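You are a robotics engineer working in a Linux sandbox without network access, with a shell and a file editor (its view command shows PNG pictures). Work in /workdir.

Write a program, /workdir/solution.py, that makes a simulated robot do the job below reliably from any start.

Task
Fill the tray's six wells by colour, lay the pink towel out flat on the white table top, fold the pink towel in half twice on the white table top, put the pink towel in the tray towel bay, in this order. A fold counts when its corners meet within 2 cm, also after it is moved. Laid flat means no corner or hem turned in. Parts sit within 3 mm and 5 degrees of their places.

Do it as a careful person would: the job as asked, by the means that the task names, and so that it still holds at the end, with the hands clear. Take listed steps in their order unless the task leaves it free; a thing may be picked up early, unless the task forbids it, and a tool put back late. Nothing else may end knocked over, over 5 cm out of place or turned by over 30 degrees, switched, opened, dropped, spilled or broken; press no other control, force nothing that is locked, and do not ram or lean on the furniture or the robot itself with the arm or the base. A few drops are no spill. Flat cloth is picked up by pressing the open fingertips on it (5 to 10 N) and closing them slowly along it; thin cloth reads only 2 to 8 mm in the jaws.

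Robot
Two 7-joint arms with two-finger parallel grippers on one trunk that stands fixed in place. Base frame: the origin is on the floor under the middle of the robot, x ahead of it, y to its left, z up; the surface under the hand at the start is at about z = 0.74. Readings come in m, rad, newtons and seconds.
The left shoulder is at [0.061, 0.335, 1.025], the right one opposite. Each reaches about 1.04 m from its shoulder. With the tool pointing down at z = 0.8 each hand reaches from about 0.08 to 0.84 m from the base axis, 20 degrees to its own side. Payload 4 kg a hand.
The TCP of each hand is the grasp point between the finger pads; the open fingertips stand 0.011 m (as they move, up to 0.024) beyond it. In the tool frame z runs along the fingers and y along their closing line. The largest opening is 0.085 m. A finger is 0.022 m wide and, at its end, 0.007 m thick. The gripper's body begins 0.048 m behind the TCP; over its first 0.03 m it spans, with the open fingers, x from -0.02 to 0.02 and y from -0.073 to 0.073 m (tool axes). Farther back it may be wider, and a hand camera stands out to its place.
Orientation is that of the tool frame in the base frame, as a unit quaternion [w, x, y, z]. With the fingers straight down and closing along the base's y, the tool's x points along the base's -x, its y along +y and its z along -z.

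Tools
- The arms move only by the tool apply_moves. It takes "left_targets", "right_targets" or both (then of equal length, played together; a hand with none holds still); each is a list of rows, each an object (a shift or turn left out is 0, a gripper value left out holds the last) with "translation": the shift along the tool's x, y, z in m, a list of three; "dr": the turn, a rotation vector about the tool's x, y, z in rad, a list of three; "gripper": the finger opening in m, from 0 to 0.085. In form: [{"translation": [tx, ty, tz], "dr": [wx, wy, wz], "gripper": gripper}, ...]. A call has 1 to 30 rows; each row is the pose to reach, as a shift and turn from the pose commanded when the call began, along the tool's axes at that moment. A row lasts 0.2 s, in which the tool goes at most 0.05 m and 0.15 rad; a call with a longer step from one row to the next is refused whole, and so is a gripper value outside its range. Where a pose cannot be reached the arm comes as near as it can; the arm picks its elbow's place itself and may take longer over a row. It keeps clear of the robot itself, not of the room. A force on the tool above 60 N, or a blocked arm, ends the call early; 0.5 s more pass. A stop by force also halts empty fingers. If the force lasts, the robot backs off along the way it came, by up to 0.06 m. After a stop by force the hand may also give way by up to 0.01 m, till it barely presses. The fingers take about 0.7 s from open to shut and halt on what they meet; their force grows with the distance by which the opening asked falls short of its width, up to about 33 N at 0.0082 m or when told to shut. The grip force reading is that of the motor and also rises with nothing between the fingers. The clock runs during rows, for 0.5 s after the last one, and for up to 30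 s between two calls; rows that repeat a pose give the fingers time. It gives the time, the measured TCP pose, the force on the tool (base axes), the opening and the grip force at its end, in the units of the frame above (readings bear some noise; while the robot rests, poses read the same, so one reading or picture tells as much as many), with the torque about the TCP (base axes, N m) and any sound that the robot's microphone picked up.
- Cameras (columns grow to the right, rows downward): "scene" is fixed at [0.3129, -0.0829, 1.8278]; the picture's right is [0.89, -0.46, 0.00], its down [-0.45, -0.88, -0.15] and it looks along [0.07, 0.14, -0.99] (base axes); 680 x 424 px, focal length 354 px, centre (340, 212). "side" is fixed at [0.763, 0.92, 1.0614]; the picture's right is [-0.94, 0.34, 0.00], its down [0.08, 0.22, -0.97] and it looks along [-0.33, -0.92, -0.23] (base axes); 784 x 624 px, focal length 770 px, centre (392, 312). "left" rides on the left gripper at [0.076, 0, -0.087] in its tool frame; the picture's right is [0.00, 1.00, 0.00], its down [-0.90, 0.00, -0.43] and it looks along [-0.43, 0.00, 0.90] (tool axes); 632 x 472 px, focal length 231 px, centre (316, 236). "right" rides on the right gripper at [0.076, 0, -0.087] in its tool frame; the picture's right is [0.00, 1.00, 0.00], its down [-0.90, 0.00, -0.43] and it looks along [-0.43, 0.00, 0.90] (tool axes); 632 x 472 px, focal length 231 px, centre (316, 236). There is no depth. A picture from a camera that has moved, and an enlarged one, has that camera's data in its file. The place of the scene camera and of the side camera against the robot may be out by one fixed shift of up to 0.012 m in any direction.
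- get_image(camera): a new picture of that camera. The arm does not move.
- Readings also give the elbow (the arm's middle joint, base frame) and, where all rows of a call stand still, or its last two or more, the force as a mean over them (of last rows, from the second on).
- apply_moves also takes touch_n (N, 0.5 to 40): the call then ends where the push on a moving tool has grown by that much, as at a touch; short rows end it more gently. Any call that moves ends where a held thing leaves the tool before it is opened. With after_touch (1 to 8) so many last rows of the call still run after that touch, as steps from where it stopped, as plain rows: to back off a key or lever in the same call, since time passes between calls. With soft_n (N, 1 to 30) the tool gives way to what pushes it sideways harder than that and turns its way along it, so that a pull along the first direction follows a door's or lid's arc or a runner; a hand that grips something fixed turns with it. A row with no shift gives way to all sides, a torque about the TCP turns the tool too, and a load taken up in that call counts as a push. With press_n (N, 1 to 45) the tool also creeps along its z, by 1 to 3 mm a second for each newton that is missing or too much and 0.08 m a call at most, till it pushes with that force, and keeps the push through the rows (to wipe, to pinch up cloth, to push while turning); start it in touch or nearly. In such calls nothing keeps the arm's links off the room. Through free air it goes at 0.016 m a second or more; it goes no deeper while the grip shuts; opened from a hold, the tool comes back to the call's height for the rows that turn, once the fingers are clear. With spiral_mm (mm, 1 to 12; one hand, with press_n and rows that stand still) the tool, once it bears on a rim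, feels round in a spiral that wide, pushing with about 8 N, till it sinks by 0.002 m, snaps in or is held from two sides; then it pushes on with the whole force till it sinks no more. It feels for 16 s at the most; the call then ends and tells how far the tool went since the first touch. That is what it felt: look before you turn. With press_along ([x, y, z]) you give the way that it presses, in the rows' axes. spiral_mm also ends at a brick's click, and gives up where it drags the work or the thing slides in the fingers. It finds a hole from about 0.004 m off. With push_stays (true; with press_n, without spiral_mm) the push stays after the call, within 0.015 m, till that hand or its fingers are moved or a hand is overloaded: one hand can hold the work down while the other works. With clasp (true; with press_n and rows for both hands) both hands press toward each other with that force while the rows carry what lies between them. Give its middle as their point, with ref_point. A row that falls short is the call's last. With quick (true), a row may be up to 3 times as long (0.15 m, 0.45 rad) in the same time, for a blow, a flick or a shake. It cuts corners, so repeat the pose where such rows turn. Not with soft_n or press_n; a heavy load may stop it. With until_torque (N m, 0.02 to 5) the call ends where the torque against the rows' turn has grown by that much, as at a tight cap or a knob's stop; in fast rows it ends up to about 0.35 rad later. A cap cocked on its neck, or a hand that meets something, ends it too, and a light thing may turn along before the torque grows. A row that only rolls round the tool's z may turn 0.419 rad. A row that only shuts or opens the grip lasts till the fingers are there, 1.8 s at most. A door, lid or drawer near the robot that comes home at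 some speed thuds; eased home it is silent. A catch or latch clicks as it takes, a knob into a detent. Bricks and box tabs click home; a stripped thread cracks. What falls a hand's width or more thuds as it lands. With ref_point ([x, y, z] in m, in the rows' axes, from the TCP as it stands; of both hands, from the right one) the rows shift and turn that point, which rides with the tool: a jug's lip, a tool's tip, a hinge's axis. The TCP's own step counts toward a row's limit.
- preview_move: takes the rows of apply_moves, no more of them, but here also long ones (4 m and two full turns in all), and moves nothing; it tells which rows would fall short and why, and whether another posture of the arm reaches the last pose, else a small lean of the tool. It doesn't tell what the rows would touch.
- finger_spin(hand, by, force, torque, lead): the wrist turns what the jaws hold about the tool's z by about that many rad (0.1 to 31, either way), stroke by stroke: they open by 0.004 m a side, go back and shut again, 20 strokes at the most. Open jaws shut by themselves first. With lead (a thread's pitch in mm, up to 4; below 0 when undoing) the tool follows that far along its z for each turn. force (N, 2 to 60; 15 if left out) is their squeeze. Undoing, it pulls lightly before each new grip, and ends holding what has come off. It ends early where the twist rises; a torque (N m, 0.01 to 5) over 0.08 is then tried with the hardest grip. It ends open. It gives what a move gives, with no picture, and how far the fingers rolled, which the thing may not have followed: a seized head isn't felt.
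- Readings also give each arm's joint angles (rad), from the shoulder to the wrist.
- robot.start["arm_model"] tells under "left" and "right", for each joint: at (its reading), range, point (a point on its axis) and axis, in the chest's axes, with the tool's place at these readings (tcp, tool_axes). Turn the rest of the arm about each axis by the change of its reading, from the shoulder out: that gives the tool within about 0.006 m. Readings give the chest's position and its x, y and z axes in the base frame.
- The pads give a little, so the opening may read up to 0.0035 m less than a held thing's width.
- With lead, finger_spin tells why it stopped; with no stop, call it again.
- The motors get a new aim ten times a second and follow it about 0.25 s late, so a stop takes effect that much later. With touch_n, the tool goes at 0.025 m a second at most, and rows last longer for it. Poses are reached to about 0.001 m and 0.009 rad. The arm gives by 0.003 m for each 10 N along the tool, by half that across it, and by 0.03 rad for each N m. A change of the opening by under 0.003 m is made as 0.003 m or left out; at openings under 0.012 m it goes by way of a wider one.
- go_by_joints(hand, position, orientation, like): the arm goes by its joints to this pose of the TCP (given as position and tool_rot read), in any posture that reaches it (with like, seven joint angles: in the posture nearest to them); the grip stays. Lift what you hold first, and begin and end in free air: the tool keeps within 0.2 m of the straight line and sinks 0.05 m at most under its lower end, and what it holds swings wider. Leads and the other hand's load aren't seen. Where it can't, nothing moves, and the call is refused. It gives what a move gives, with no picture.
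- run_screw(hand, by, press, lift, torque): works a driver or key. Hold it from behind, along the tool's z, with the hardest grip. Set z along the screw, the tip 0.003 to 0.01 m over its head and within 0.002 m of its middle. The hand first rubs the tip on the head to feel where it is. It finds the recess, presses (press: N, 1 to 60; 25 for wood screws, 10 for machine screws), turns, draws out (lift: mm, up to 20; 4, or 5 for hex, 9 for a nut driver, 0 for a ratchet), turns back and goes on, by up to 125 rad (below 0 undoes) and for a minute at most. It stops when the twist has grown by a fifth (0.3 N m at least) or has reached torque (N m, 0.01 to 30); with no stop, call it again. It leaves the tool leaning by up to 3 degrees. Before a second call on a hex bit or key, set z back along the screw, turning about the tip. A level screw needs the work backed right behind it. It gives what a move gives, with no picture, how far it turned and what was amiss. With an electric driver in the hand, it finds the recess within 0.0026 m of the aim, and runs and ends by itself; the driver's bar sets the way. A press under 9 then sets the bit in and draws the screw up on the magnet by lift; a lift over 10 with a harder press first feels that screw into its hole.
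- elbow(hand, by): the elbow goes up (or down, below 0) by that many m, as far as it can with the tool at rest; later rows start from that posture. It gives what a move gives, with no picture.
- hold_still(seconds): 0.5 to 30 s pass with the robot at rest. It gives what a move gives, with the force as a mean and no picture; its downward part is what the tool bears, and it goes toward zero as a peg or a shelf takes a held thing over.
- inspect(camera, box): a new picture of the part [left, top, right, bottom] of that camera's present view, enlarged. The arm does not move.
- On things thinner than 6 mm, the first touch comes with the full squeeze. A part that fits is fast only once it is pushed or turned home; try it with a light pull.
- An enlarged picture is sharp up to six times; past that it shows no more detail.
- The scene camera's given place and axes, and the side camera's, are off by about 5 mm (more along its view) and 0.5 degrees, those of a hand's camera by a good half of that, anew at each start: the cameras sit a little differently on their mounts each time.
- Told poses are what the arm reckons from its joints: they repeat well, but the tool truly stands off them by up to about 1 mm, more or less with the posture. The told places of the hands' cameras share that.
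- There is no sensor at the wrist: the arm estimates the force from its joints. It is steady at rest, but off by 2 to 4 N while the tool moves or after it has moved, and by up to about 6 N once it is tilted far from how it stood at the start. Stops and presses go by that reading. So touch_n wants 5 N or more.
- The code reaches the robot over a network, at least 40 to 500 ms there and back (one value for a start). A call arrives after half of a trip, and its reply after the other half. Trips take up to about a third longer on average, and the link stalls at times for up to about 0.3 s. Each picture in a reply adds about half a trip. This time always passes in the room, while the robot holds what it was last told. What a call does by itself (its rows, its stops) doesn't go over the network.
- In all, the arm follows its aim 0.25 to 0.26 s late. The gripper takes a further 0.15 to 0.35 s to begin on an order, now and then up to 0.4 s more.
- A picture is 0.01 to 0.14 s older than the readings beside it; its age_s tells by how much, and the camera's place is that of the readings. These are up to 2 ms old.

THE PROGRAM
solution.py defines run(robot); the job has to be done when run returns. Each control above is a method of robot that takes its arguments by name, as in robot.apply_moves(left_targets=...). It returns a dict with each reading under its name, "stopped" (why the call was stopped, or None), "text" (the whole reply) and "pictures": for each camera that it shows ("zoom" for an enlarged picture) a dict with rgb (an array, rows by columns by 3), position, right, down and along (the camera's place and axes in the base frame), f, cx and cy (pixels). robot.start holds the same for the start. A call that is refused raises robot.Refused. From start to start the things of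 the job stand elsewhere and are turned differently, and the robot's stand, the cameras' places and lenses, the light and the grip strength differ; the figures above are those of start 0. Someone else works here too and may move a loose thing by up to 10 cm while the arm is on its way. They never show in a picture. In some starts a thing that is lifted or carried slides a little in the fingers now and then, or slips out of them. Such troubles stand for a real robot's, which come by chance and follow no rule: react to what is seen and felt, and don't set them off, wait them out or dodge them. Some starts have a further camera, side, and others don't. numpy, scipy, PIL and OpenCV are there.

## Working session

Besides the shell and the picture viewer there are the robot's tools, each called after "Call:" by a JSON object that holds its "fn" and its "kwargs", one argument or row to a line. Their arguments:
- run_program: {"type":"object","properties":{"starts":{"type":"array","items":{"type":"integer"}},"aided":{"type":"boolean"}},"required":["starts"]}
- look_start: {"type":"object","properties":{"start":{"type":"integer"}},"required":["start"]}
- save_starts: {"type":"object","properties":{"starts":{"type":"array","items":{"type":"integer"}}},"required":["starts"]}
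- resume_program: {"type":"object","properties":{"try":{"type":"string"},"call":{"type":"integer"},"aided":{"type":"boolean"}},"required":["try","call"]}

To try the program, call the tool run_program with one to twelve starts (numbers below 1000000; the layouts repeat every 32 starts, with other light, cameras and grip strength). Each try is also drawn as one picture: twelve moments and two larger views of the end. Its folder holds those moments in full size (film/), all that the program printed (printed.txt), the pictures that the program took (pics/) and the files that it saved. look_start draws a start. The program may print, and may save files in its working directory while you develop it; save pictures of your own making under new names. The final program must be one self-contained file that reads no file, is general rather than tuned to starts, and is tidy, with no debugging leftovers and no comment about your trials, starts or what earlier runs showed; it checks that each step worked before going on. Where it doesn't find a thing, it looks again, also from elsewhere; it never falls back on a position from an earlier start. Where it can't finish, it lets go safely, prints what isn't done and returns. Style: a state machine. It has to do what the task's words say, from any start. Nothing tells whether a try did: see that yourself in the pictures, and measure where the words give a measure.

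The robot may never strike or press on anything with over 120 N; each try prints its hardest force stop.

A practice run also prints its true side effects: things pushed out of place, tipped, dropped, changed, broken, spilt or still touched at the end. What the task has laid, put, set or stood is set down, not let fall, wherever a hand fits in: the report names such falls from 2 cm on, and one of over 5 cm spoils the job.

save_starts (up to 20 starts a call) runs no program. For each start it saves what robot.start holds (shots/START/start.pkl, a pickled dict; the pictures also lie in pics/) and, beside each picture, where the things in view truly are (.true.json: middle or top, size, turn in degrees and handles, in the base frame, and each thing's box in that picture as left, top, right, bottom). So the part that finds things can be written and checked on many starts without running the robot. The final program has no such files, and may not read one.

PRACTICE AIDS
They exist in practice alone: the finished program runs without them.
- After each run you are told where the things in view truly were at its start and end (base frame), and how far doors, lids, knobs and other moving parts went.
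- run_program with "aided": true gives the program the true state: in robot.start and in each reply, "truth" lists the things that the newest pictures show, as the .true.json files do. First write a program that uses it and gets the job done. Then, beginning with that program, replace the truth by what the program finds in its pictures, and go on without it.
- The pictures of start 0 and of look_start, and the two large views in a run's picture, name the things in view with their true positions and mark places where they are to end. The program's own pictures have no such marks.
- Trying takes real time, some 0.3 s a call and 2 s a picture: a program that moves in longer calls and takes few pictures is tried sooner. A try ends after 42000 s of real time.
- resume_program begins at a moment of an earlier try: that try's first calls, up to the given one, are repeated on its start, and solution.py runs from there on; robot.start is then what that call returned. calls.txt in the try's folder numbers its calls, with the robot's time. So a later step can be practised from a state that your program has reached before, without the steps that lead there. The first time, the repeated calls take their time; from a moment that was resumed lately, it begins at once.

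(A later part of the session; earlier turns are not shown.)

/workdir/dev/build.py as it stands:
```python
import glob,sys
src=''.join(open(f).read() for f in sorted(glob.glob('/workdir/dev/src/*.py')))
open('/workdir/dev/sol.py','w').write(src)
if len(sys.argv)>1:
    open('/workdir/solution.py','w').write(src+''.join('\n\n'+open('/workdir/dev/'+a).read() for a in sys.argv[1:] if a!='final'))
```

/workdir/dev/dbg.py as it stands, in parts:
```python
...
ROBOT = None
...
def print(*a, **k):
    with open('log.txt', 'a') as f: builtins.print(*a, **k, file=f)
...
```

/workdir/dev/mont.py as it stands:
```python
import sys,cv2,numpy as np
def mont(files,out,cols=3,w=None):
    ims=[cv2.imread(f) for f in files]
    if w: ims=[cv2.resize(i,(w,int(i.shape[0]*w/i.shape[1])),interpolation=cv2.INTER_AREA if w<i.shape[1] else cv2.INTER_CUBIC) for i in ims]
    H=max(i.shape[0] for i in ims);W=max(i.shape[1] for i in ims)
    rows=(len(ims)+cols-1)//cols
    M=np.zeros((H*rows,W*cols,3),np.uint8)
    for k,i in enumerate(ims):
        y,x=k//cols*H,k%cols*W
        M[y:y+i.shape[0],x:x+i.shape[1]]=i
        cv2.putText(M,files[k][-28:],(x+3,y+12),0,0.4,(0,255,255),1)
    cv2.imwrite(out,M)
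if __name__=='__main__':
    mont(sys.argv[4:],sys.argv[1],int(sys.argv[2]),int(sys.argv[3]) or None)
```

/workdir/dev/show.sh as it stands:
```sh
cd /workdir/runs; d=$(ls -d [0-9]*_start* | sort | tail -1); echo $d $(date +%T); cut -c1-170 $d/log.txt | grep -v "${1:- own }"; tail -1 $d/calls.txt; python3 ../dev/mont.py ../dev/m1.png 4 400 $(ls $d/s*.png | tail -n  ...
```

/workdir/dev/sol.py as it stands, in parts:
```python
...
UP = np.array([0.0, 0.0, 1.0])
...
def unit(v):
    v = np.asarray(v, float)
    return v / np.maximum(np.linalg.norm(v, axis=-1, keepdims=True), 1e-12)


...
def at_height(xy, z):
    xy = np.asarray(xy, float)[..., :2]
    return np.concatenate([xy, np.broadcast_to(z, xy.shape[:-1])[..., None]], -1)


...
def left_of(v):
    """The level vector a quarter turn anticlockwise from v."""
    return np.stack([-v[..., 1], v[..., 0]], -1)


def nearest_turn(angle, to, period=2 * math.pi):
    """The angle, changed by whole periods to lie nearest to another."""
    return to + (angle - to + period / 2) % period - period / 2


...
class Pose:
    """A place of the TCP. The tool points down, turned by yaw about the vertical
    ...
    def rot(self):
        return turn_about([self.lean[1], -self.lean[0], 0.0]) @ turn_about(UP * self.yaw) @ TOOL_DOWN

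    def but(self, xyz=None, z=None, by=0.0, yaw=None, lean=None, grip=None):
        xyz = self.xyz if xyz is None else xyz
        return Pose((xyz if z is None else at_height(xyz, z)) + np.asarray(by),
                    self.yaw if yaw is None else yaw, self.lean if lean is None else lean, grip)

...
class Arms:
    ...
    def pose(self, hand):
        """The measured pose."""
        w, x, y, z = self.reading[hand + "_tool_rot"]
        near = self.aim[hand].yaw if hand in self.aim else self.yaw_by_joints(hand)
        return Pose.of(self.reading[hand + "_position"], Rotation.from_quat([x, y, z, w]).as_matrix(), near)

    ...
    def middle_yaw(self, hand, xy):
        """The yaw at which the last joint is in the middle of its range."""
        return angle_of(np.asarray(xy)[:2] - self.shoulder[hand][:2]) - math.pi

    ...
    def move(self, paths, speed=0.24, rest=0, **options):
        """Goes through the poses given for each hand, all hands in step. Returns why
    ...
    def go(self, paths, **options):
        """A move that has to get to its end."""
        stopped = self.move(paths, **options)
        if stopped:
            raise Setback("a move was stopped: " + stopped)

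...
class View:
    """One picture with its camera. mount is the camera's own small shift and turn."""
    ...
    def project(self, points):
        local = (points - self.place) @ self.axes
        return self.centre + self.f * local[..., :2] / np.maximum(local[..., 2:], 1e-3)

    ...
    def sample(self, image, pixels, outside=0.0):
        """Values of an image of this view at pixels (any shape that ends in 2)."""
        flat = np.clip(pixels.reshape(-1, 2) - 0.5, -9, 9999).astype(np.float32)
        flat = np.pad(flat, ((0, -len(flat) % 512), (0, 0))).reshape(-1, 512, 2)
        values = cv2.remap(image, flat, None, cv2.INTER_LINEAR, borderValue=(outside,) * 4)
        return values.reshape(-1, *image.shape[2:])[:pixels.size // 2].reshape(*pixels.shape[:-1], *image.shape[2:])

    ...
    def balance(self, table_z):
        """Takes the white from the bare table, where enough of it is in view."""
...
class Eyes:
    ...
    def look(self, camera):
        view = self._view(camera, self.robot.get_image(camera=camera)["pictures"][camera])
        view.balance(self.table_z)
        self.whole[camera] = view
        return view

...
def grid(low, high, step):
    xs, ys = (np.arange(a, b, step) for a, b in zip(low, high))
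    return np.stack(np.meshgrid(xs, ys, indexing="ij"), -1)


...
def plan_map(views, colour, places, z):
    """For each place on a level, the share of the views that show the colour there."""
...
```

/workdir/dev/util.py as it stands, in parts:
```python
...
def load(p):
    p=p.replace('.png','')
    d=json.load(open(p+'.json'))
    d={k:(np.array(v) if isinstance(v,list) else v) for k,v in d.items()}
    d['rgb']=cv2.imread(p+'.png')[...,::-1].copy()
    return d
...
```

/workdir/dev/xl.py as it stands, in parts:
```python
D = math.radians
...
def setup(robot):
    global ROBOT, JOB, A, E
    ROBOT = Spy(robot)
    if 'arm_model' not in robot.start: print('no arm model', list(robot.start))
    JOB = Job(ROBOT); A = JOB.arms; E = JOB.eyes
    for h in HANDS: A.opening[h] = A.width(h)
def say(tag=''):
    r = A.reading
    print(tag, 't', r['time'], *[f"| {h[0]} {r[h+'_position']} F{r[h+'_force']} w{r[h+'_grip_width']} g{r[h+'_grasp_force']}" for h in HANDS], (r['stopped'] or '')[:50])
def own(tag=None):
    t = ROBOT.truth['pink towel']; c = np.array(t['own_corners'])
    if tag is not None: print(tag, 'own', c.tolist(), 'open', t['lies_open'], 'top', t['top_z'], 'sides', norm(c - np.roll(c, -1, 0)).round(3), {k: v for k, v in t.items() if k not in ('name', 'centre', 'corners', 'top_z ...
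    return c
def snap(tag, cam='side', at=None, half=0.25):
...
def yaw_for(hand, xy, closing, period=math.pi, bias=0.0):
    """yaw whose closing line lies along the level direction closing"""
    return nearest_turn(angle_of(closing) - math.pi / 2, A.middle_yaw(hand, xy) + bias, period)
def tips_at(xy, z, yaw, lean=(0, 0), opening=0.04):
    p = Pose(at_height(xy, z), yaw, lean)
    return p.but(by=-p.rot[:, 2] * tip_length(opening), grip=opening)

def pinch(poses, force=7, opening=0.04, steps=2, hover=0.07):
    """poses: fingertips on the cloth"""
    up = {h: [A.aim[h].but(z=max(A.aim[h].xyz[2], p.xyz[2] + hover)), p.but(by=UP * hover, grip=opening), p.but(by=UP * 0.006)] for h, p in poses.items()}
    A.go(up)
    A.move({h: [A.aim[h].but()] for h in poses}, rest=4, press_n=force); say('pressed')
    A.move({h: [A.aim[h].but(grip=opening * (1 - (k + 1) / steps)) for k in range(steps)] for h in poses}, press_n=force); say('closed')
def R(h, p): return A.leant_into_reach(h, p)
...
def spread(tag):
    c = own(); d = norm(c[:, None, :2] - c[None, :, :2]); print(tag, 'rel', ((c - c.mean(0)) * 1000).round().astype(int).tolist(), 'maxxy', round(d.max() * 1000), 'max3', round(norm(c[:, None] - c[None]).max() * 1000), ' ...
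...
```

View /workdir/dev/m1.png

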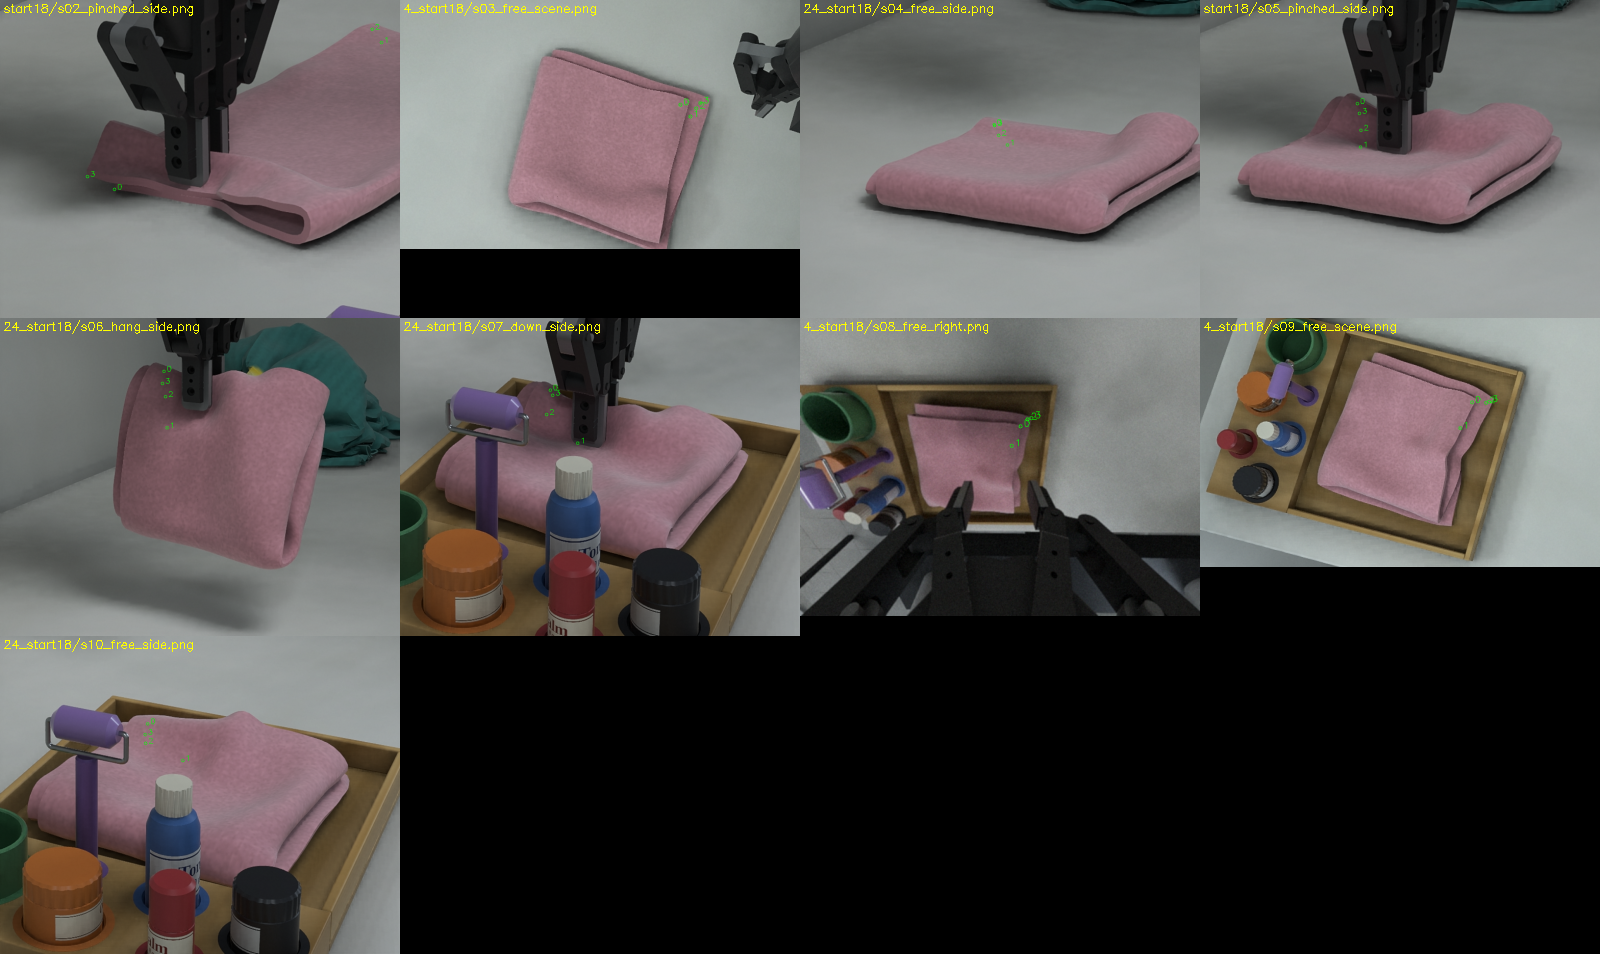

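```bash
cd /workdir/dev; cat >> xl.py <<'EOF'
def transferF(xy, inward, h='right', opening=0.05, force=8, length=0.115, bay=(0.39, 0.225), lean=45, zend=0.772, flap=0.06, turn=math.pi, lay=(0, 1.0), bias=-1.5):
    """ridge pinch, hang, turn, lay on the other face"""
    xy = np.array(xy); inward = unit(np.array(inward)); centre = np.array(ROBOT.truth['pink towel']['centre'][:2]); lay = np.array(lay)
    spread('before')
    P = tips_at(xy, 0.764, yaw_for(h, xy, inward, bias=bias), opening=opening)
    A.go({h: [A.aim[h].but(by=UP * 0.03), P.but(by=UP * 0.08, grip=opening)]})
    pinch({h: P}, steps=1, opening=opening, force=force)
    snap('pinched', 'side', at_height(centre, 0.76), 0.10); spread('pinched')
    def at(p, z, ln=0, yaw=P.yaw + turn): return R(h, tips_at(p, z, yaw, D(ln) * lay, 0.012).but())
    top = 0.745 + length + 0.06
    A.go({h: [at(xy + 0.25 * length * inward, 0.75 + 0.6 * length, yaw=P.yaw), at(xy + 0.6 * length * inward, top, yaw=P.yaw)]}, speed=0.15, rest=1); say('up')
    aside = (xy - centre) @ left_of(inward) * left_of(lay) * math.cos(turn)
    to = np.array(bay) + aside + (flap - 0.075) * lay
    A.go({h: at(to + 0.065 * lay, top, 10)}, speed=0.2, rest=1)
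    snap('hang', 'side', at_height(to + 0.065 * lay, top - 0.06), 0.12); spread('hang')
    A.go({h: [at(to + 0.065 * lay, 0.748 + length, 20), at(to + 0.04 * lay, 0.748 + 0.7 * length, 35), at(to + 0.01 * lay, 0.748 + 0.35 * length, lean), at(to, zend, lean)]}, speed=0.12); say('down')
    snap('down', 'side', at_height(bay, 0.76), 0.10); spread('down')
    A.move({h: A.aim[h].but(grip=0.035, by=UP * 0.004)}); say('open')
    A.go({h: A.aim[h].but(by=-0.07 * A.aim[h].rot[:, 2])})
    A.go({h: R(h, A.aim[h].but(by=(0.1, -0.15, 0.1)))})
    snap('free', 'scene', at_height(bay, 0.76), 0.14)
    snap('free', 'side', at_height(bay, 0.76), 0.10); spread('free')
EOF
cat > e22.py <<'EOF'
def run(robot):
    setup(robot)
    snap('flat', 'scene')
    c = own(); m = c.mean(0)[:2]
    transferF(m + (-0.05, 0.035), (0.0, 1.0))
EOF
cat > e23.py <<'EOF'
def run(robot):
    setup(robot)
    snap('flat', 'scene')
    c = own(); m = c.mean(0)[:2]
    transferF(m + (-0.065, 0.115), (0.0, -1.0), flap=0.03)
EOF
python3 build.py dbg.py xl.py e22.py
```

```text
(no output)
```

Call:
{"fn": "resume_program", "kwargs": {
  "try": "024_start18",
  "call": 234,
  "aided": true
}}

```text
start 18: the program ran to its end; ended at 341 s after 19 calls; force stops 0; side effects: none; picture: runs/025_start18/film.png
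truly, at the start (base frame, m): green mask cup middle [0.57, 0.319, 0.763], turned -73.0 degrees; orange scrub pot middle [0.599, 0.221, 0.765], turned -73.0 degrees; blue toner flask middle [0.617, 0.027, 0.783], turned -94.0 degrees; black charcoal tub middle [0.512, 0.017, 0.766], turned 38.0 degrees; red balm stick middle [0.565, 0.097, 0.771], turned 84.0 degrees; purple face roller middle [0.81, 0.39, 0.796], turned 39.0 degrees; pink towel middle [0.79, 0.198, 0.759], its own corners [[0.803, 0.211, 0.743], [0.9, 0.153, 0.748], [0.688, 0.125, 0.743], [0.773, 0.325, 0.744]], 36% lying open; white table top top [0.608, -0.256, 0.74], turned 90.0 degrees; tray towel bay top [0.39, 0.225, 0.745], turned 90.0 degrees; roller holder middle [0.648, 0.393, 0.753], turned -90.0 degrees; facial tray middle [0.39, 0.269, 0.752], turned -90.0 degrees
truly, at the end (base frame, m): green mask cup middle [0.463, 0.373, 0.768], turned -74.0 degrees; orange scrub pot middle [0.402, 0.392, 0.77], turned -44.0 degrees; blue toner flask middle [0.36, 0.35, 0.788], turned -93.0 degrees; black charcoal tub middle [0.305, 0.366, 0.771], turned 68.0 degrees; red balm stick middle [0.341, 0.398, 0.776], turned 144.0 degrees; purple face roller middle [0.411, 0.344, 0.801], turned 0.0 degrees; pink towel middle [0.387, 0.23, 0.761], its own corners [[0.332, 0.137, 0.75], [0.328, 0.185, 0.765], [0.317, 0.169, 0.758], [0.319, 0.136, 0.756]], 26% lying open; tray towel bay top [0.39, 0.224, 0.745], turned 90.0 degrees; facial tray middle [0.39, 0.268, 0.752], turned -90.0 degrees
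```

```bash
bash /workdir/dev/show.sh ' own \|^[a-z]* t '; cd /workdir/dev; cp m1.png m2.png; python3 build.py dbg.py xl.py e23.py
```

```text
025_start18 11:23:36
before rel [[-3, 13, 10], [-6, -2, -8], [2, -5, -3], [6, -7, 3]] maxxy 22 max3 24 top 0.779
pinched rel [[-3, 11, 17], [-2, 4, -15], [2, -6, -5], [4, -9, 4]] maxxy 20 max3 33 top 0.782
hang rel [[2, -14, 18], [10, 5, -21], [-4, 4, -4], [-8, 4, 6]] maxxy 21 max3 44 top 0.944
down rel [[1, -28, 4], [11, 19, -8], [-4, 9, -1], [-8, -1, 6]] maxxy 48 max3 50 top 0.826
free rel [[8, -20, -7], [4, 28, 8], [-7, 12, 1], [-5, -21, -1]] maxxy 50 max3 51 top 0.786
253 341.0 s inspect
```

Call:
{"fn": "resume_program", "kwargs": {
  "try": "024_start18",
  "call": 234,
  "aided": true
}}

```text
start 18: the program ran to its end; ended at 343 s after 19 calls; force stops 0; side effects: none; picture: runs/026_start18/film.png
truly, at the start (base frame, m): green mask cup middle [0.57, 0.319, 0.763], turned -73.0 degrees; orange scrub pot middle [0.599, 0.221, 0.765], turned -73.0 degrees; blue toner flask middle [0.617, 0.027, 0.783], turned -94.0 degrees; black charcoal tub middle [0.512, 0.017, 0.766], turned 38.0 degrees; red balm stick middle [0.565, 0.097, 0.771], turned 84.0 degrees; purple face roller middle [0.81, 0.39, 0.796], turned 39.0 degrees; pink towel middle [0.79, 0.198, 0.759], its own corners [[0.803, 0.211, 0.743], [0.9, 0.153, 0.748], [0.688, 0.125, 0.743], [0.773, 0.325, 0.744]], 36% lying open; white table top top [0.608, -0.256, 0.74], turned 90.0 degrees; tray towel bay top [0.39, 0.225, 0.745], turned 90.0 degrees; roller holder middle [0.648, 0.393, 0.753], turned -90.0 degrees; facial tray middle [0.39, 0.269, 0.752], turned -90.0 degrees
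truly, at the end (base frame, m): green mask cup middle [0.463, 0.373, 0.768], turned -74.0 degrees; orange scrub pot middle [0.402, 0.392, 0.77], turned -44.0 degrees; blue toner flask middle [0.36, 0.35, 0.788], turned -93.0 degrees; black charcoal tub middle [0.305, 0.366, 0.771], turned 68.0 degrees; red balm stick middle [0.341, 0.398, 0.776], turned 144.0 degrees; purple face roller middle [0.411, 0.344, 0.801], turned 0.0 degrees; pink towel middle [0.399, 0.215, 0.77], its own corners [[0.33, 0.27, 0.781], [0.358, 0.237, 0.748], [0.355, 0.288, 0.748], [0.334, 0.29, 0.751]], 21% lying open; tray towel bay top [0.39, 0.224, 0.745], turned 90.0 degrees; facial tray middle [0.39, 0.268, 0.752], turned -90.0 degrees
```

```bash
bash /workdir/dev/show.sh ' own \|^[a-z]* t '; cd /workdir/runs; python3 ../dev/mont.py ../dev/m1.png 5 320 025_start18/s0[2-9]*.png 026_start18/s0[2-9]*.png
```

```text
026_start18 11:25:45
before rel [[-3, 13, 10], [-6, -2, -8], [2, -5, -3], [6, -7, 3]] maxxy 22 max3 24 top 0.779
pinched rel [[-4, 14, 10], [-6, -2, -8], [2, -6, -3], [6, -7, 3]] maxxy 23 max3 25 top 0.778
hang rel [[-15, 10, 36], [27, -24, -24], [0, 2, -14], [-12, 10, 1]] maxxy 54 max3 81 top 0.944
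down rel [[-15, -5, 24], [15, -30, -9], [10, 18, -9], [-11, 16, -6]] maxxy 53 max3 53 top 0.811
free rel [[-14, -1, 24], [14, -34, -9], [11, 17, -9], [-10, 19, -6]] maxxy 58 max3 58 top 0.797
253 342.8 s inspect
```

View /workdir/dev/m1.png

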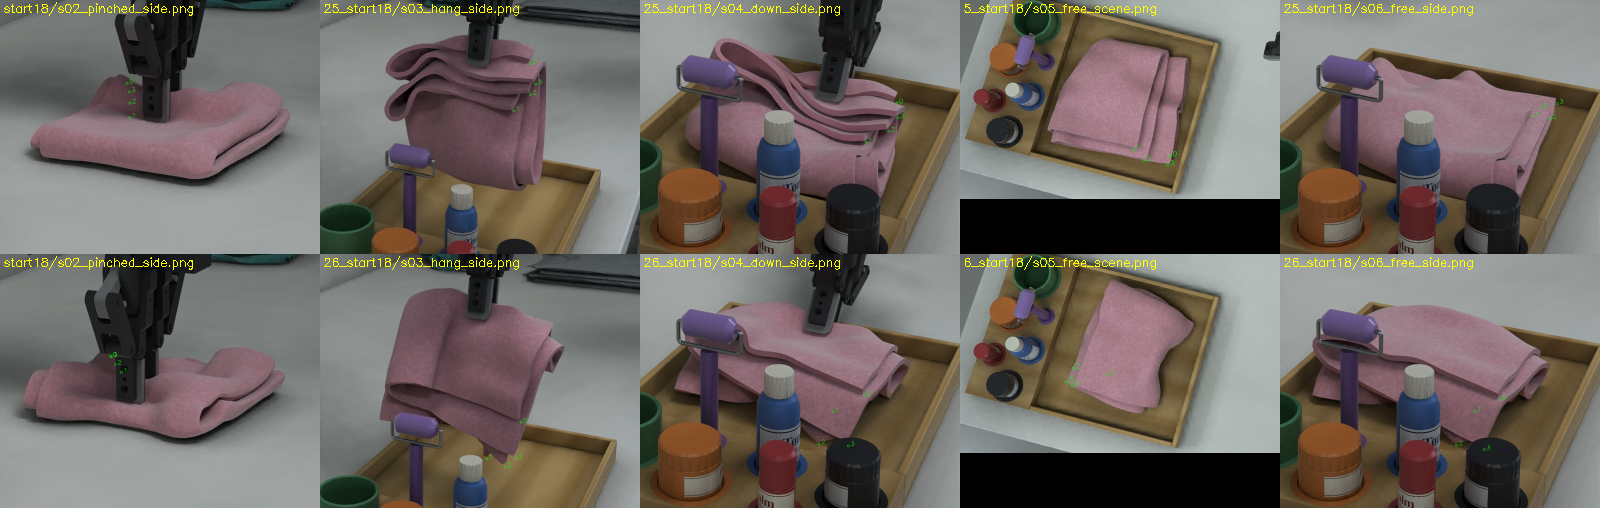

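```bash
cd /workdir/dev; cat >> xl.py <<'EOF'
def transferU(xy, inward, h='right', opening=0.05, force=8, length=0.115, bay=(0.39, 0.225), back=0.012, zend=0.757, press=5, lean=0, wide=None):
    xy = np.array(xy); inward = unit(np.array(inward)); centre = np.array(ROBOT.truth['pink towel']['centre'][:2])
    spread('before')
    P = tips_at(xy, 0.764, yaw_for(h, xy, inward), opening=opening)
    A.go({h: [A.aim[h].but(by=UP * 0.03), P.but(by=UP * 0.08, grip=opening)]})
    pinch({h: P}, steps=1, opening=opening, force=force); spread('pinched')
    def at(p, z, ln=0): return R(h, tips_at(p, z, P.yaw, D(ln) * inward, 0.012).but())
    top = 0.745 + length + 0.05
    A.go({h: [at(xy + 0.25 * length * inward, 0.75 + 0.6 * length), at(xy + 0.6 * length * inward, top)]}, speed=0.15, rest=1); spread('hang')
    to = np.array(bay) + xy - centre
    A.go({h: at(to + 0.8 * length * inward, top)}, speed=0.2, rest=1)
    A.go({h: [at(to + 0.8 * length * inward, 0.748 + length), at(to + 0.5 * length * inward, 0.748 + 0.75 * length), at(to + 0.1 * length * inward, 0.748 + 0.5 * length, lean), at(to - back * inward, 0.792, lean)]}, speed=0.12)
    snap('over', h); spread('over')
    A.go({h: at(to, zend, lean)}, speed=0.1); say('down')
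    snap('down', 'side', at_height(bay, 0.76), 0.10); spread('down')
    A.move({h: A.aim[h].but(grip=wide or opening)}, **({'press_n': press} if press else {})); say('open')
    A.go({h: A.aim[h].but(by=UP * 0.08)})
    A.go({h: R(h, A.aim[h].but(by=(0.1, -0.25, 0.05)))})
    snap('free', 'scene', at_height(bay, 0.76), 0.14)
    snap('free', 'side', at_height(bay, 0.76), 0.10); spread('free')
EOF
mk() { cat > ex.py <<EOF
def run(robot):
    setup(robot)
    snap('flat', 'scene')
    c = own(); m = c.mean(0)[:2]
    $1
EOF
python3 build.py dbg.py xl.py ex.py; }
declare -f mk > mk.sh; mk "transferU(m + (-0.05, 0.035), (0.0, 1.0))"
```

```text
(no output)
```

Call:
{"fn": "resume_program", "kwargs": {
  "try": "024_start18",
  "call": 234,
  "aided": true
}}

```text
start 18: the program ran to its end; ended at 342 s after 18 calls; force stops 0; side effects: none; picture: runs/027_start18/film.png
truly, at the start (base frame, m): green mask cup middle [0.57, 0.319, 0.763], turned -73.0 degrees; orange scrub pot middle [0.599, 0.221, 0.765], turned -73.0 degrees; blue toner flask middle [0.617, 0.027, 0.783], turned -94.0 degrees; black charcoal tub middle [0.512, 0.017, 0.766], turned 38.0 degrees; red balm stick middle [0.565, 0.097, 0.771], turned 84.0 degrees; purple face roller middle [0.81, 0.39, 0.796], turned 39.0 degrees; pink towel middle [0.79, 0.198, 0.759], its own corners [[0.803, 0.211, 0.743], [0.9, 0.153, 0.748], [0.688, 0.125, 0.743], [0.773, 0.325, 0.744]], 36% lying open; white table top top [0.608, -0.256, 0.74], turned 90.0 degrees; tray towel bay top [0.39, 0.225, 0.745], turned 90.0 degrees; roller holder middle [0.648, 0.393, 0.753], turned -90.0 degrees; facial tray middle [0.39, 0.269, 0.752], turned -90.0 degrees
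truly, at the end (base frame, m): green mask cup middle [0.463, 0.373, 0.768], turned -74.0 degrees; orange scrub pot middle [0.402, 0.392, 0.77], turned -44.0 degrees; blue toner flask middle [0.36, 0.35, 0.788], turned -93.0 degrees; black charcoal tub middle [0.305, 0.366, 0.771], turned 68.0 degrees; red balm stick middle [0.341, 0.398, 0.776], turned 144.0 degrees; purple face roller middle [0.411, 0.344, 0.801], turned 0.0 degrees; pink towel middle [0.396, 0.202, 0.76], its own corners [[0.463, 0.148, 0.774], [0.455, 0.129, 0.748], [0.469, 0.132, 0.753], [0.47, 0.126, 0.757]], 25% lying open; white table top top [0.608, -0.256, 0.74], turned 90.0 degrees; tray towel bay top [0.39, 0.224, 0.745], turned 90.0 degrees; facial tray middle [0.39, 0.268, 0.752], turned -90.0 degrees
```

```bash
bash /workdir/dev/show.sh ' own \|^[a-z]* t '; cd /workdir/dev; . ./mk.sh; mk "transferU(m + (-0.035, 0.035), (-0.7, 0.7), length=0.15, opening=0.05)"
```

```text
027_start18 11:28:11
before rel [[-3, 13, 10], [-6, -2, -8], [2, -5, -3], [6, -7, 3]] maxxy 22 max3 24 top 0.779
pinched rel [[-3, 11, 16], [-3, 3, -15], [1, -6, -6], [4, -8, 4]] maxxy 19 max3 32 top 0.782
hang rel [[-3, 10, 19], [-5, 4, -24], [3, -6, -3], [6, -7, 7]] maxxy 19 max3 43 top 0.932
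over rel [[-3, 9, 20], [-5, 4, -24], [3, -7, -2], [6, -8, 7]] maxxy 19 max3 44 top 0.819
down rel [[-5, 11, 16], [-4, 1, -16], [4, -4, -4], [5, -7, 4]] maxxy 20 max3 34 top 0.804
free rel [[-1, 14, 16], [-9, -5, -10], [5, -2, -5], [6, -8, -1]] maxxy 23 max3 33 top 0.781
252 341.8 s inspect
```

Call:
{"fn": "resume_program", "kwargs": {
  "try": "024_start18",
  "call": 234,
  "aided": true
}}

```text
start 18: the program ran to its end; ended at 345 s after 18 calls; force stops 0; side effects: none; picture: runs/028_start18/film.png
truly, at the start (base frame, m): green mask cup middle [0.57, 0.319, 0.763], turned -73.0 degrees; orange scrub pot middle [0.599, 0.221, 0.765], turned -73.0 degrees; blue toner flask middle [0.617, 0.027, 0.783], turned -94.0 degrees; black charcoal tub middle [0.512, 0.017, 0.766], turned 38.0 degrees; red balm stick middle [0.565, 0.097, 0.771], turned 84.0 degrees; purple face roller middle [0.81, 0.39, 0.796], turned 39.0 degrees; pink towel middle [0.79, 0.198, 0.759], its own corners [[0.803, 0.211, 0.743], [0.9, 0.153, 0.748], [0.688, 0.125, 0.743], [0.773, 0.325, 0.744]], 36% lying open; white table top top [0.608, -0.256, 0.74], turned 90.0 degrees; tray towel bay top [0.39, 0.225, 0.745], turned 90.0 degrees; roller holder middle [0.648, 0.393, 0.753], turned -90.0 degrees; facial tray middle [0.39, 0.269, 0.752], turned -90.0 degrees
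truly, at the end (base frame, m): green mask cup middle [0.463, 0.373, 0.768], turned -74.0 degrees; orange scrub pot middle [0.402, 0.392, 0.77], turned -44.0 degrees; blue toner flask middle [0.36, 0.35, 0.788], turned -93.0 degrees; black charcoal tub middle [0.305, 0.366, 0.771], turned 68.0 degrees; red balm stick middle [0.341, 0.398, 0.776], turned 144.0 degrees; purple face roller middle [0.411, 0.344, 0.801], turned 0.0 degrees; pink towel middle [0.385, 0.236, 0.76], its own corners [[0.465, 0.157, 0.762], [0.471, 0.26, 0.751], [0.476, 0.264, 0.758], [0.441, 0.167, 0.75]], 28% lying open; white table top top [0.608, -0.256, 0.74], turned 90.0 degrees; tray towel bay top [0.39, 0.224, 0.745], turned 90.0 degrees; facial tray middle [0.39, 0.268, 0.752], turned -90.0 degrees
```

```bash
bash /workdir/dev/show.sh ' own \|^[a-z]* t '; cd /workdir/runs; python3 ../dev/mont.py ../dev/m1.png 4 380 027_start18/s0[2-9]*.png 028_start18/s0[2-9]*.png
```

```text
028_start18 11:30:27
before rel [[-3, 13, 10], [-6, -2, -8], [2, -5, -3], [6, -7, 3]] maxxy 22 max3 24 top 0.779
pinched rel [[-7, 15, 3], [-4, -3, -6], [3, -5, -3], [8, -8, 4]] maxxy 27 max3 27 top 0.778
hang rel [[-44, 42, 99], [40, -39, -84], [48, -41, -76], [-44, 39, 60]] maxxy 125 max3 217 top 0.952
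over rel [[-12, -53, 18], [17, 43, -7], [22, 46, 0], [-27, -38, -10]] maxxy 105 max3 106 top 0.804
down rel [[-16, -50, 2], [19, 41, -2], [24, 45, 5], [-26, -38, -7]] maxxy 103 max3 103 top 0.798
free rel [[2, -55, 7], [8, 48, -4], [13, 52, 3], [-22, -45, -5]] maxxy 108 max3 108 top 0.795
252 345.2 s inspect
```

View /workdir/dev/m1.png

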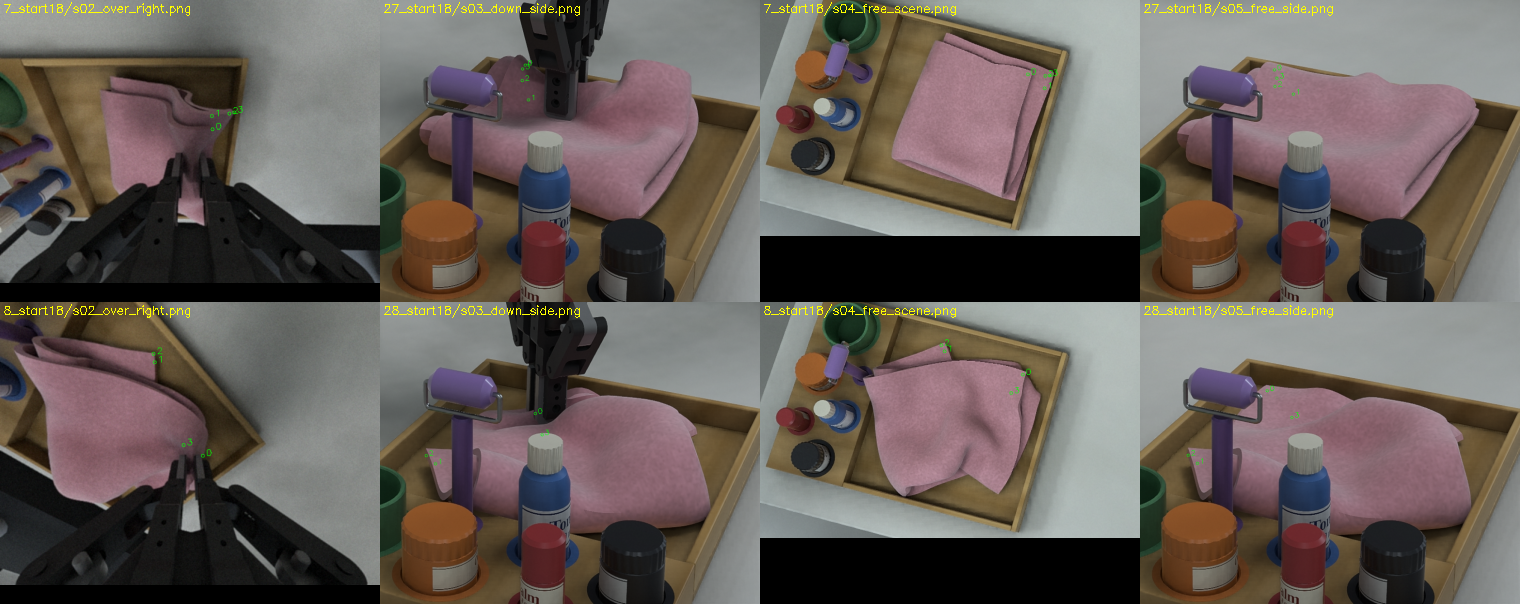

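```bash
cd /workdir/dev
cat > e24.py <<'EOF'
import pickle
def run(robot):
    setup(robot)
    A.go({'right': [A.aim['right'].but(by=UP*0.05), Pose((0.30, -0.62, 1.08), A.aim['right'].yaw)]})
    E.look('scene') if 0 else None
    r = ROBOT.get_image(camera='scene'); c = own(); m = np.array(ROBOT.truth['pink towel']['centre'])
    out = {'own': c, 'views': []}
    for k, dy in enumerate((0.10, 0.0, -0.08)):
        p = R('left', Pose((m[0] - 0.02, m[1] + 0.06 + dy, 1.06), nearest_turn(math.pi, A.middle_yaw('left', m))))
        A.go({'left': p}, rest=1)
        w = ROBOT.get_image(camera='left')['pictures']['left']; v = View(w, None)
        pts = at_height(m[:2] + 0.22 * np.array([[1, 1], [1, -1], [-1, 1], [-1, -1]]), 0.75)
        px = v.project(pts); size = np.array([v.width, v.height]); span = size * np.clip((np.ptp(px, axis=0) / size).max(), .2, 1)
        corner = np.clip((px.min(0) + px.max(0) - span) / 2, 0, size - span)
        z = ROBOT.inspect(camera='left', box=[int(x) for x in (*corner, *(corner + span))])['pictures']['zoom']
        out['views'].append((w, z, A.pose('left').xyz, A.pose('left').yaw, A.pose('left').lean)); print(p.xyz, p.lean, span)
    pickle.dump(out, open('views.pkl', 'wb'))
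EOF
python3 build.py dbg.py xl.py e24.py
```

```text
(no output)
```

Call:
{"fn": "resume_program", "kwargs": {
  "try": "012_start18",
  "call": 165,
  "aided": true
}}

```text
start 18: the program ran to its end; ended at 230 s after 11 calls; force stops 0; side effects: none; picture: runs/029_start18/film.png
truly, at the start (base frame, m): green mask cup middle [0.57, 0.319, 0.763], turned -73.0 degrees; orange scrub pot middle [0.599, 0.221, 0.765], turned -73.0 degrees; blue toner flask middle [0.617, 0.027, 0.783], turned -94.0 degrees; black charcoal tub middle [0.512, 0.017, 0.766], turned 38.0 degrees; red balm stick middle [0.565, 0.097, 0.771], turned 84.0 degrees; purple face roller middle [0.81, 0.39, 0.796], turned 39.0 degrees; pink towel middle [0.79, 0.198, 0.759], its own corners [[0.803, 0.211, 0.743], [0.9, 0.153, 0.748], [0.688, 0.125, 0.743], [0.773, 0.325, 0.744]], 36% lying open; white table top top [0.608, -0.256, 0.74], turned 90.0 degrees; tray towel bay top [0.39, 0.225, 0.745], turned 90.0 degrees; roller holder middle [0.648, 0.393, 0.753], turned -90.0 degrees; facial tray middle [0.39, 0.269, 0.752], turned -90.0 degrees
truly, at the end (base frame, m): green mask cup middle [0.463, 0.373, 0.768], turned -74.0 degrees; orange scrub pot middle [0.402, 0.392, 0.77], turned -44.0 degrees; blue toner flask middle [0.36, 0.35, 0.788], turned -93.0 degrees; black charcoal tub middle [0.305, 0.366, 0.771], turned 68.0 degrees; red balm stick middle [0.341, 0.398, 0.776], turned 144.0 degrees; purple face roller middle [0.411, 0.344, 0.801], turned 0.0 degrees; pink towel middle [0.447, -0.123, 0.746], its own corners [[0.343, -0.271, 0.75], [0.574, -0.285, 0.743], [0.567, 0.02, 0.748], [0.297, -0.014, 0.744]], 77% lying open; white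 table top top [0.608, -0.256, 0.74], turned 90.0 degrees; tray towel bay top [0.39, 0.224, 0.745], turned 90.0 degrees; folded grey t-shirt middle [0.462, -0.79, 0.769], turned -89.0 degrees; folded grey t-shirt middle [0.479, -0.785, 0.749], turned -91.0 degrees
```

```bash
cd /workdir/runs; cat 029_start18/log.txt; ls 029_start18 029_start18/pics; python3 ../dev/mont.py ../dev/m1.png 3 520 $(ls 029_start18/pics/*.png | tail -6)
```

```text
[0.427 0.037 1.06 ] [ 0.0156 -0.0125] [385.6504 288.0174]
[ 0.427 -0.063  1.06 ] [ 0.0136 -0.0146] [388.9966 290.5165]
[ 0.427 -0.143  1.06 ] [ 0.0123 -0.0158] [390.3621 291.5363]
029_start18:
calls.txt
film
film.png
log.txt
pics
printed.txt
solution.py
views.pkl

029_start18/pics:
195_zoom.json
195_zoom.png
197_scene.json
197_scene.png
199_left.json
199_left.png
200_zoom.json
200_zoom.png
202_left.json
202_left.png
203_zoom.json
203_zoom.png
205_left.json
205_left.png
206_zoom.json
206_zoom.png
```

View /workdir/dev/m1.png

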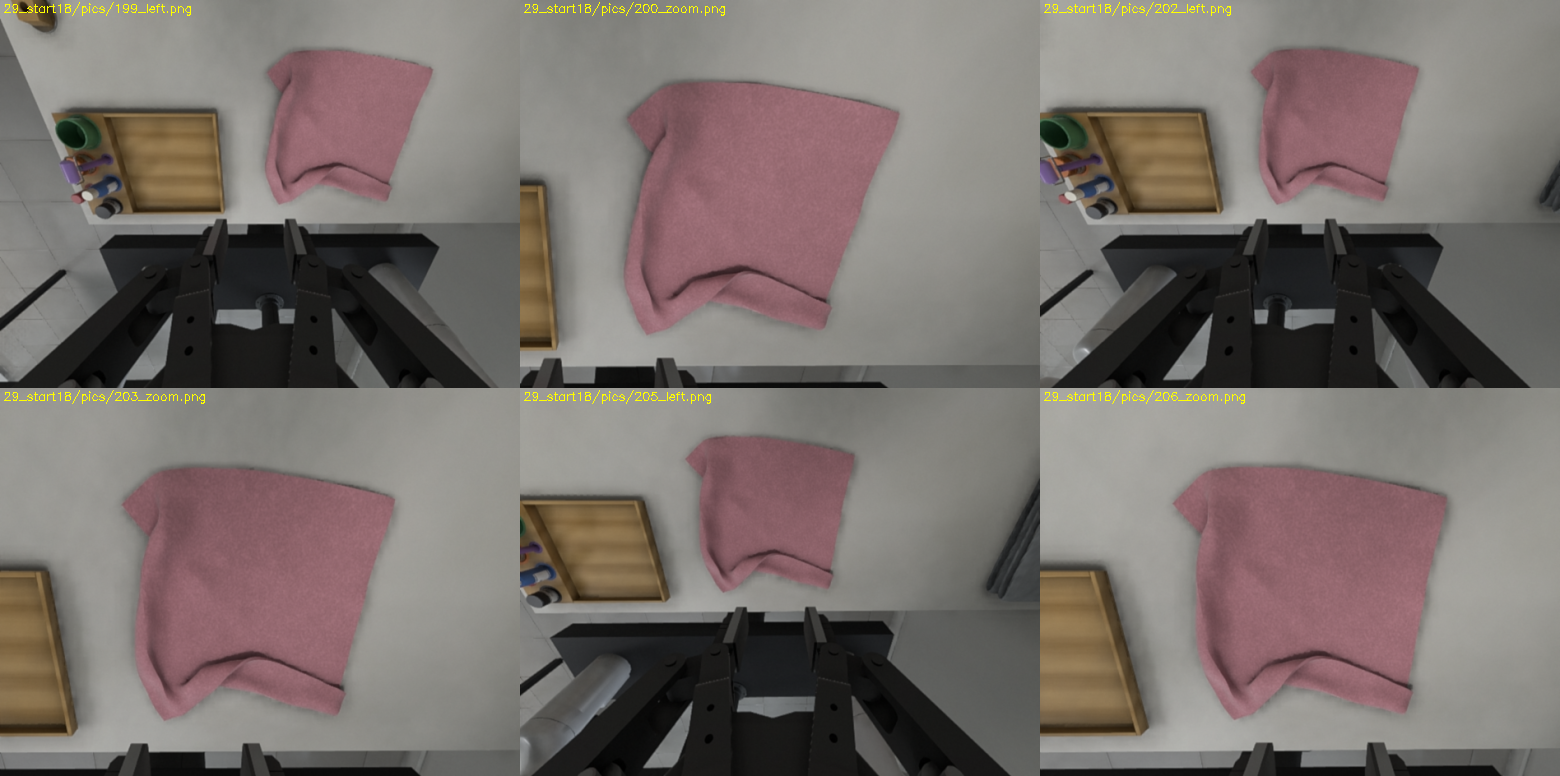

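```bash
cd /workdir/dev; cat > t9.py <<'EOF'
import pickle, time, sys
from sol import *
d = pickle.load(open(sys.argv[1] if len(sys.argv) > 1 else '../runs/029_start18/views.pkl', 'rb'))
own = d['own']; m = own.mean(0)
views = []
for w, z, *_ in d['views']:
    v = View(w, None); v.balance(0.74); vz = View(z, v.white); vz.raw = z['rgb'].astype(np.float32); views.append(vz)
step = 0.001
places = grid(m[:2] - 0.21, m[:2] + 0.21, step)
def detail(v):
    g = np.log(v.raw.sum(-1) + 6)
    return cv2.GaussianBlur(g, (0, 0), 0.7) - cv2.GaussianBlur(g, (0, 0), 3.0)
D = [detail(v) for v in views]
print([np.std(x[200:260, 280:340]) for x in D])
t0 = time.time()
zs = np.arange(0.738, 0.80, 0.001); S = []
for z in zs:
    P = at_height(places, z)
    im = [v.sample(x, v.project(P)) for v, x in zip(views, D)]
    blur = lambda a: cv2.GaussianBlur(a, (0, 0), 4)
    im = [a / np.sqrt(blur(a * a) + 1e-6) for a in im]
    S.append(blur(im[0] * im[1] + im[1] * im[2] + im[0] * im[2]) / 3)
S = np.array(S); H = zs[S.argmax(0)]; Q = S.max(0)
print(time.time() - t0)
pink = plan_map(views, 'pink', places, 0.746) > 0.5
print(np.percentile(H[pink], [5, 25, 50, 75, 95]), np.percentile(Q[pink], [5, 25, 50, 75, 95]), np.percentile(H[~pink], [25, 50, 75]), np.percentile(Q[~pink], [25, 50, 75]))
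col = cv2.applyColorMap(np.clip((H - 0.738) / 0.045 * 255, 0, 255).astype(np.uint8), cv2.COLORMAP_TURBO); col[~pink] = 255
rgb = views[1].sample(views[1].raw, views[1].project(at_height(places, 0.746)))[..., ::-1].astype(np.uint8)
q = np.repeat(np.clip(Q * 255, 0, 255).astype(np.uint8)[..., None], 3, -1)
cv2.imwrite('m1.png', np.hstack([rgb, col, q])[::-1, ::-1])
EOF
python3 build.py; python3 t9.py
```

```text
[np.float32(0.012797466), np.float32(0.013143227), np.float32(0.013145345)]
1.8220572471618652
[0.74  0.741 0.742 0.749 0.763] [0.37923131 0.66683179 0.79723883 0.8846859  0.99296879] [0.741 0.756 0.78 ] [0.12360746 0.2331513  0.50066066]
```

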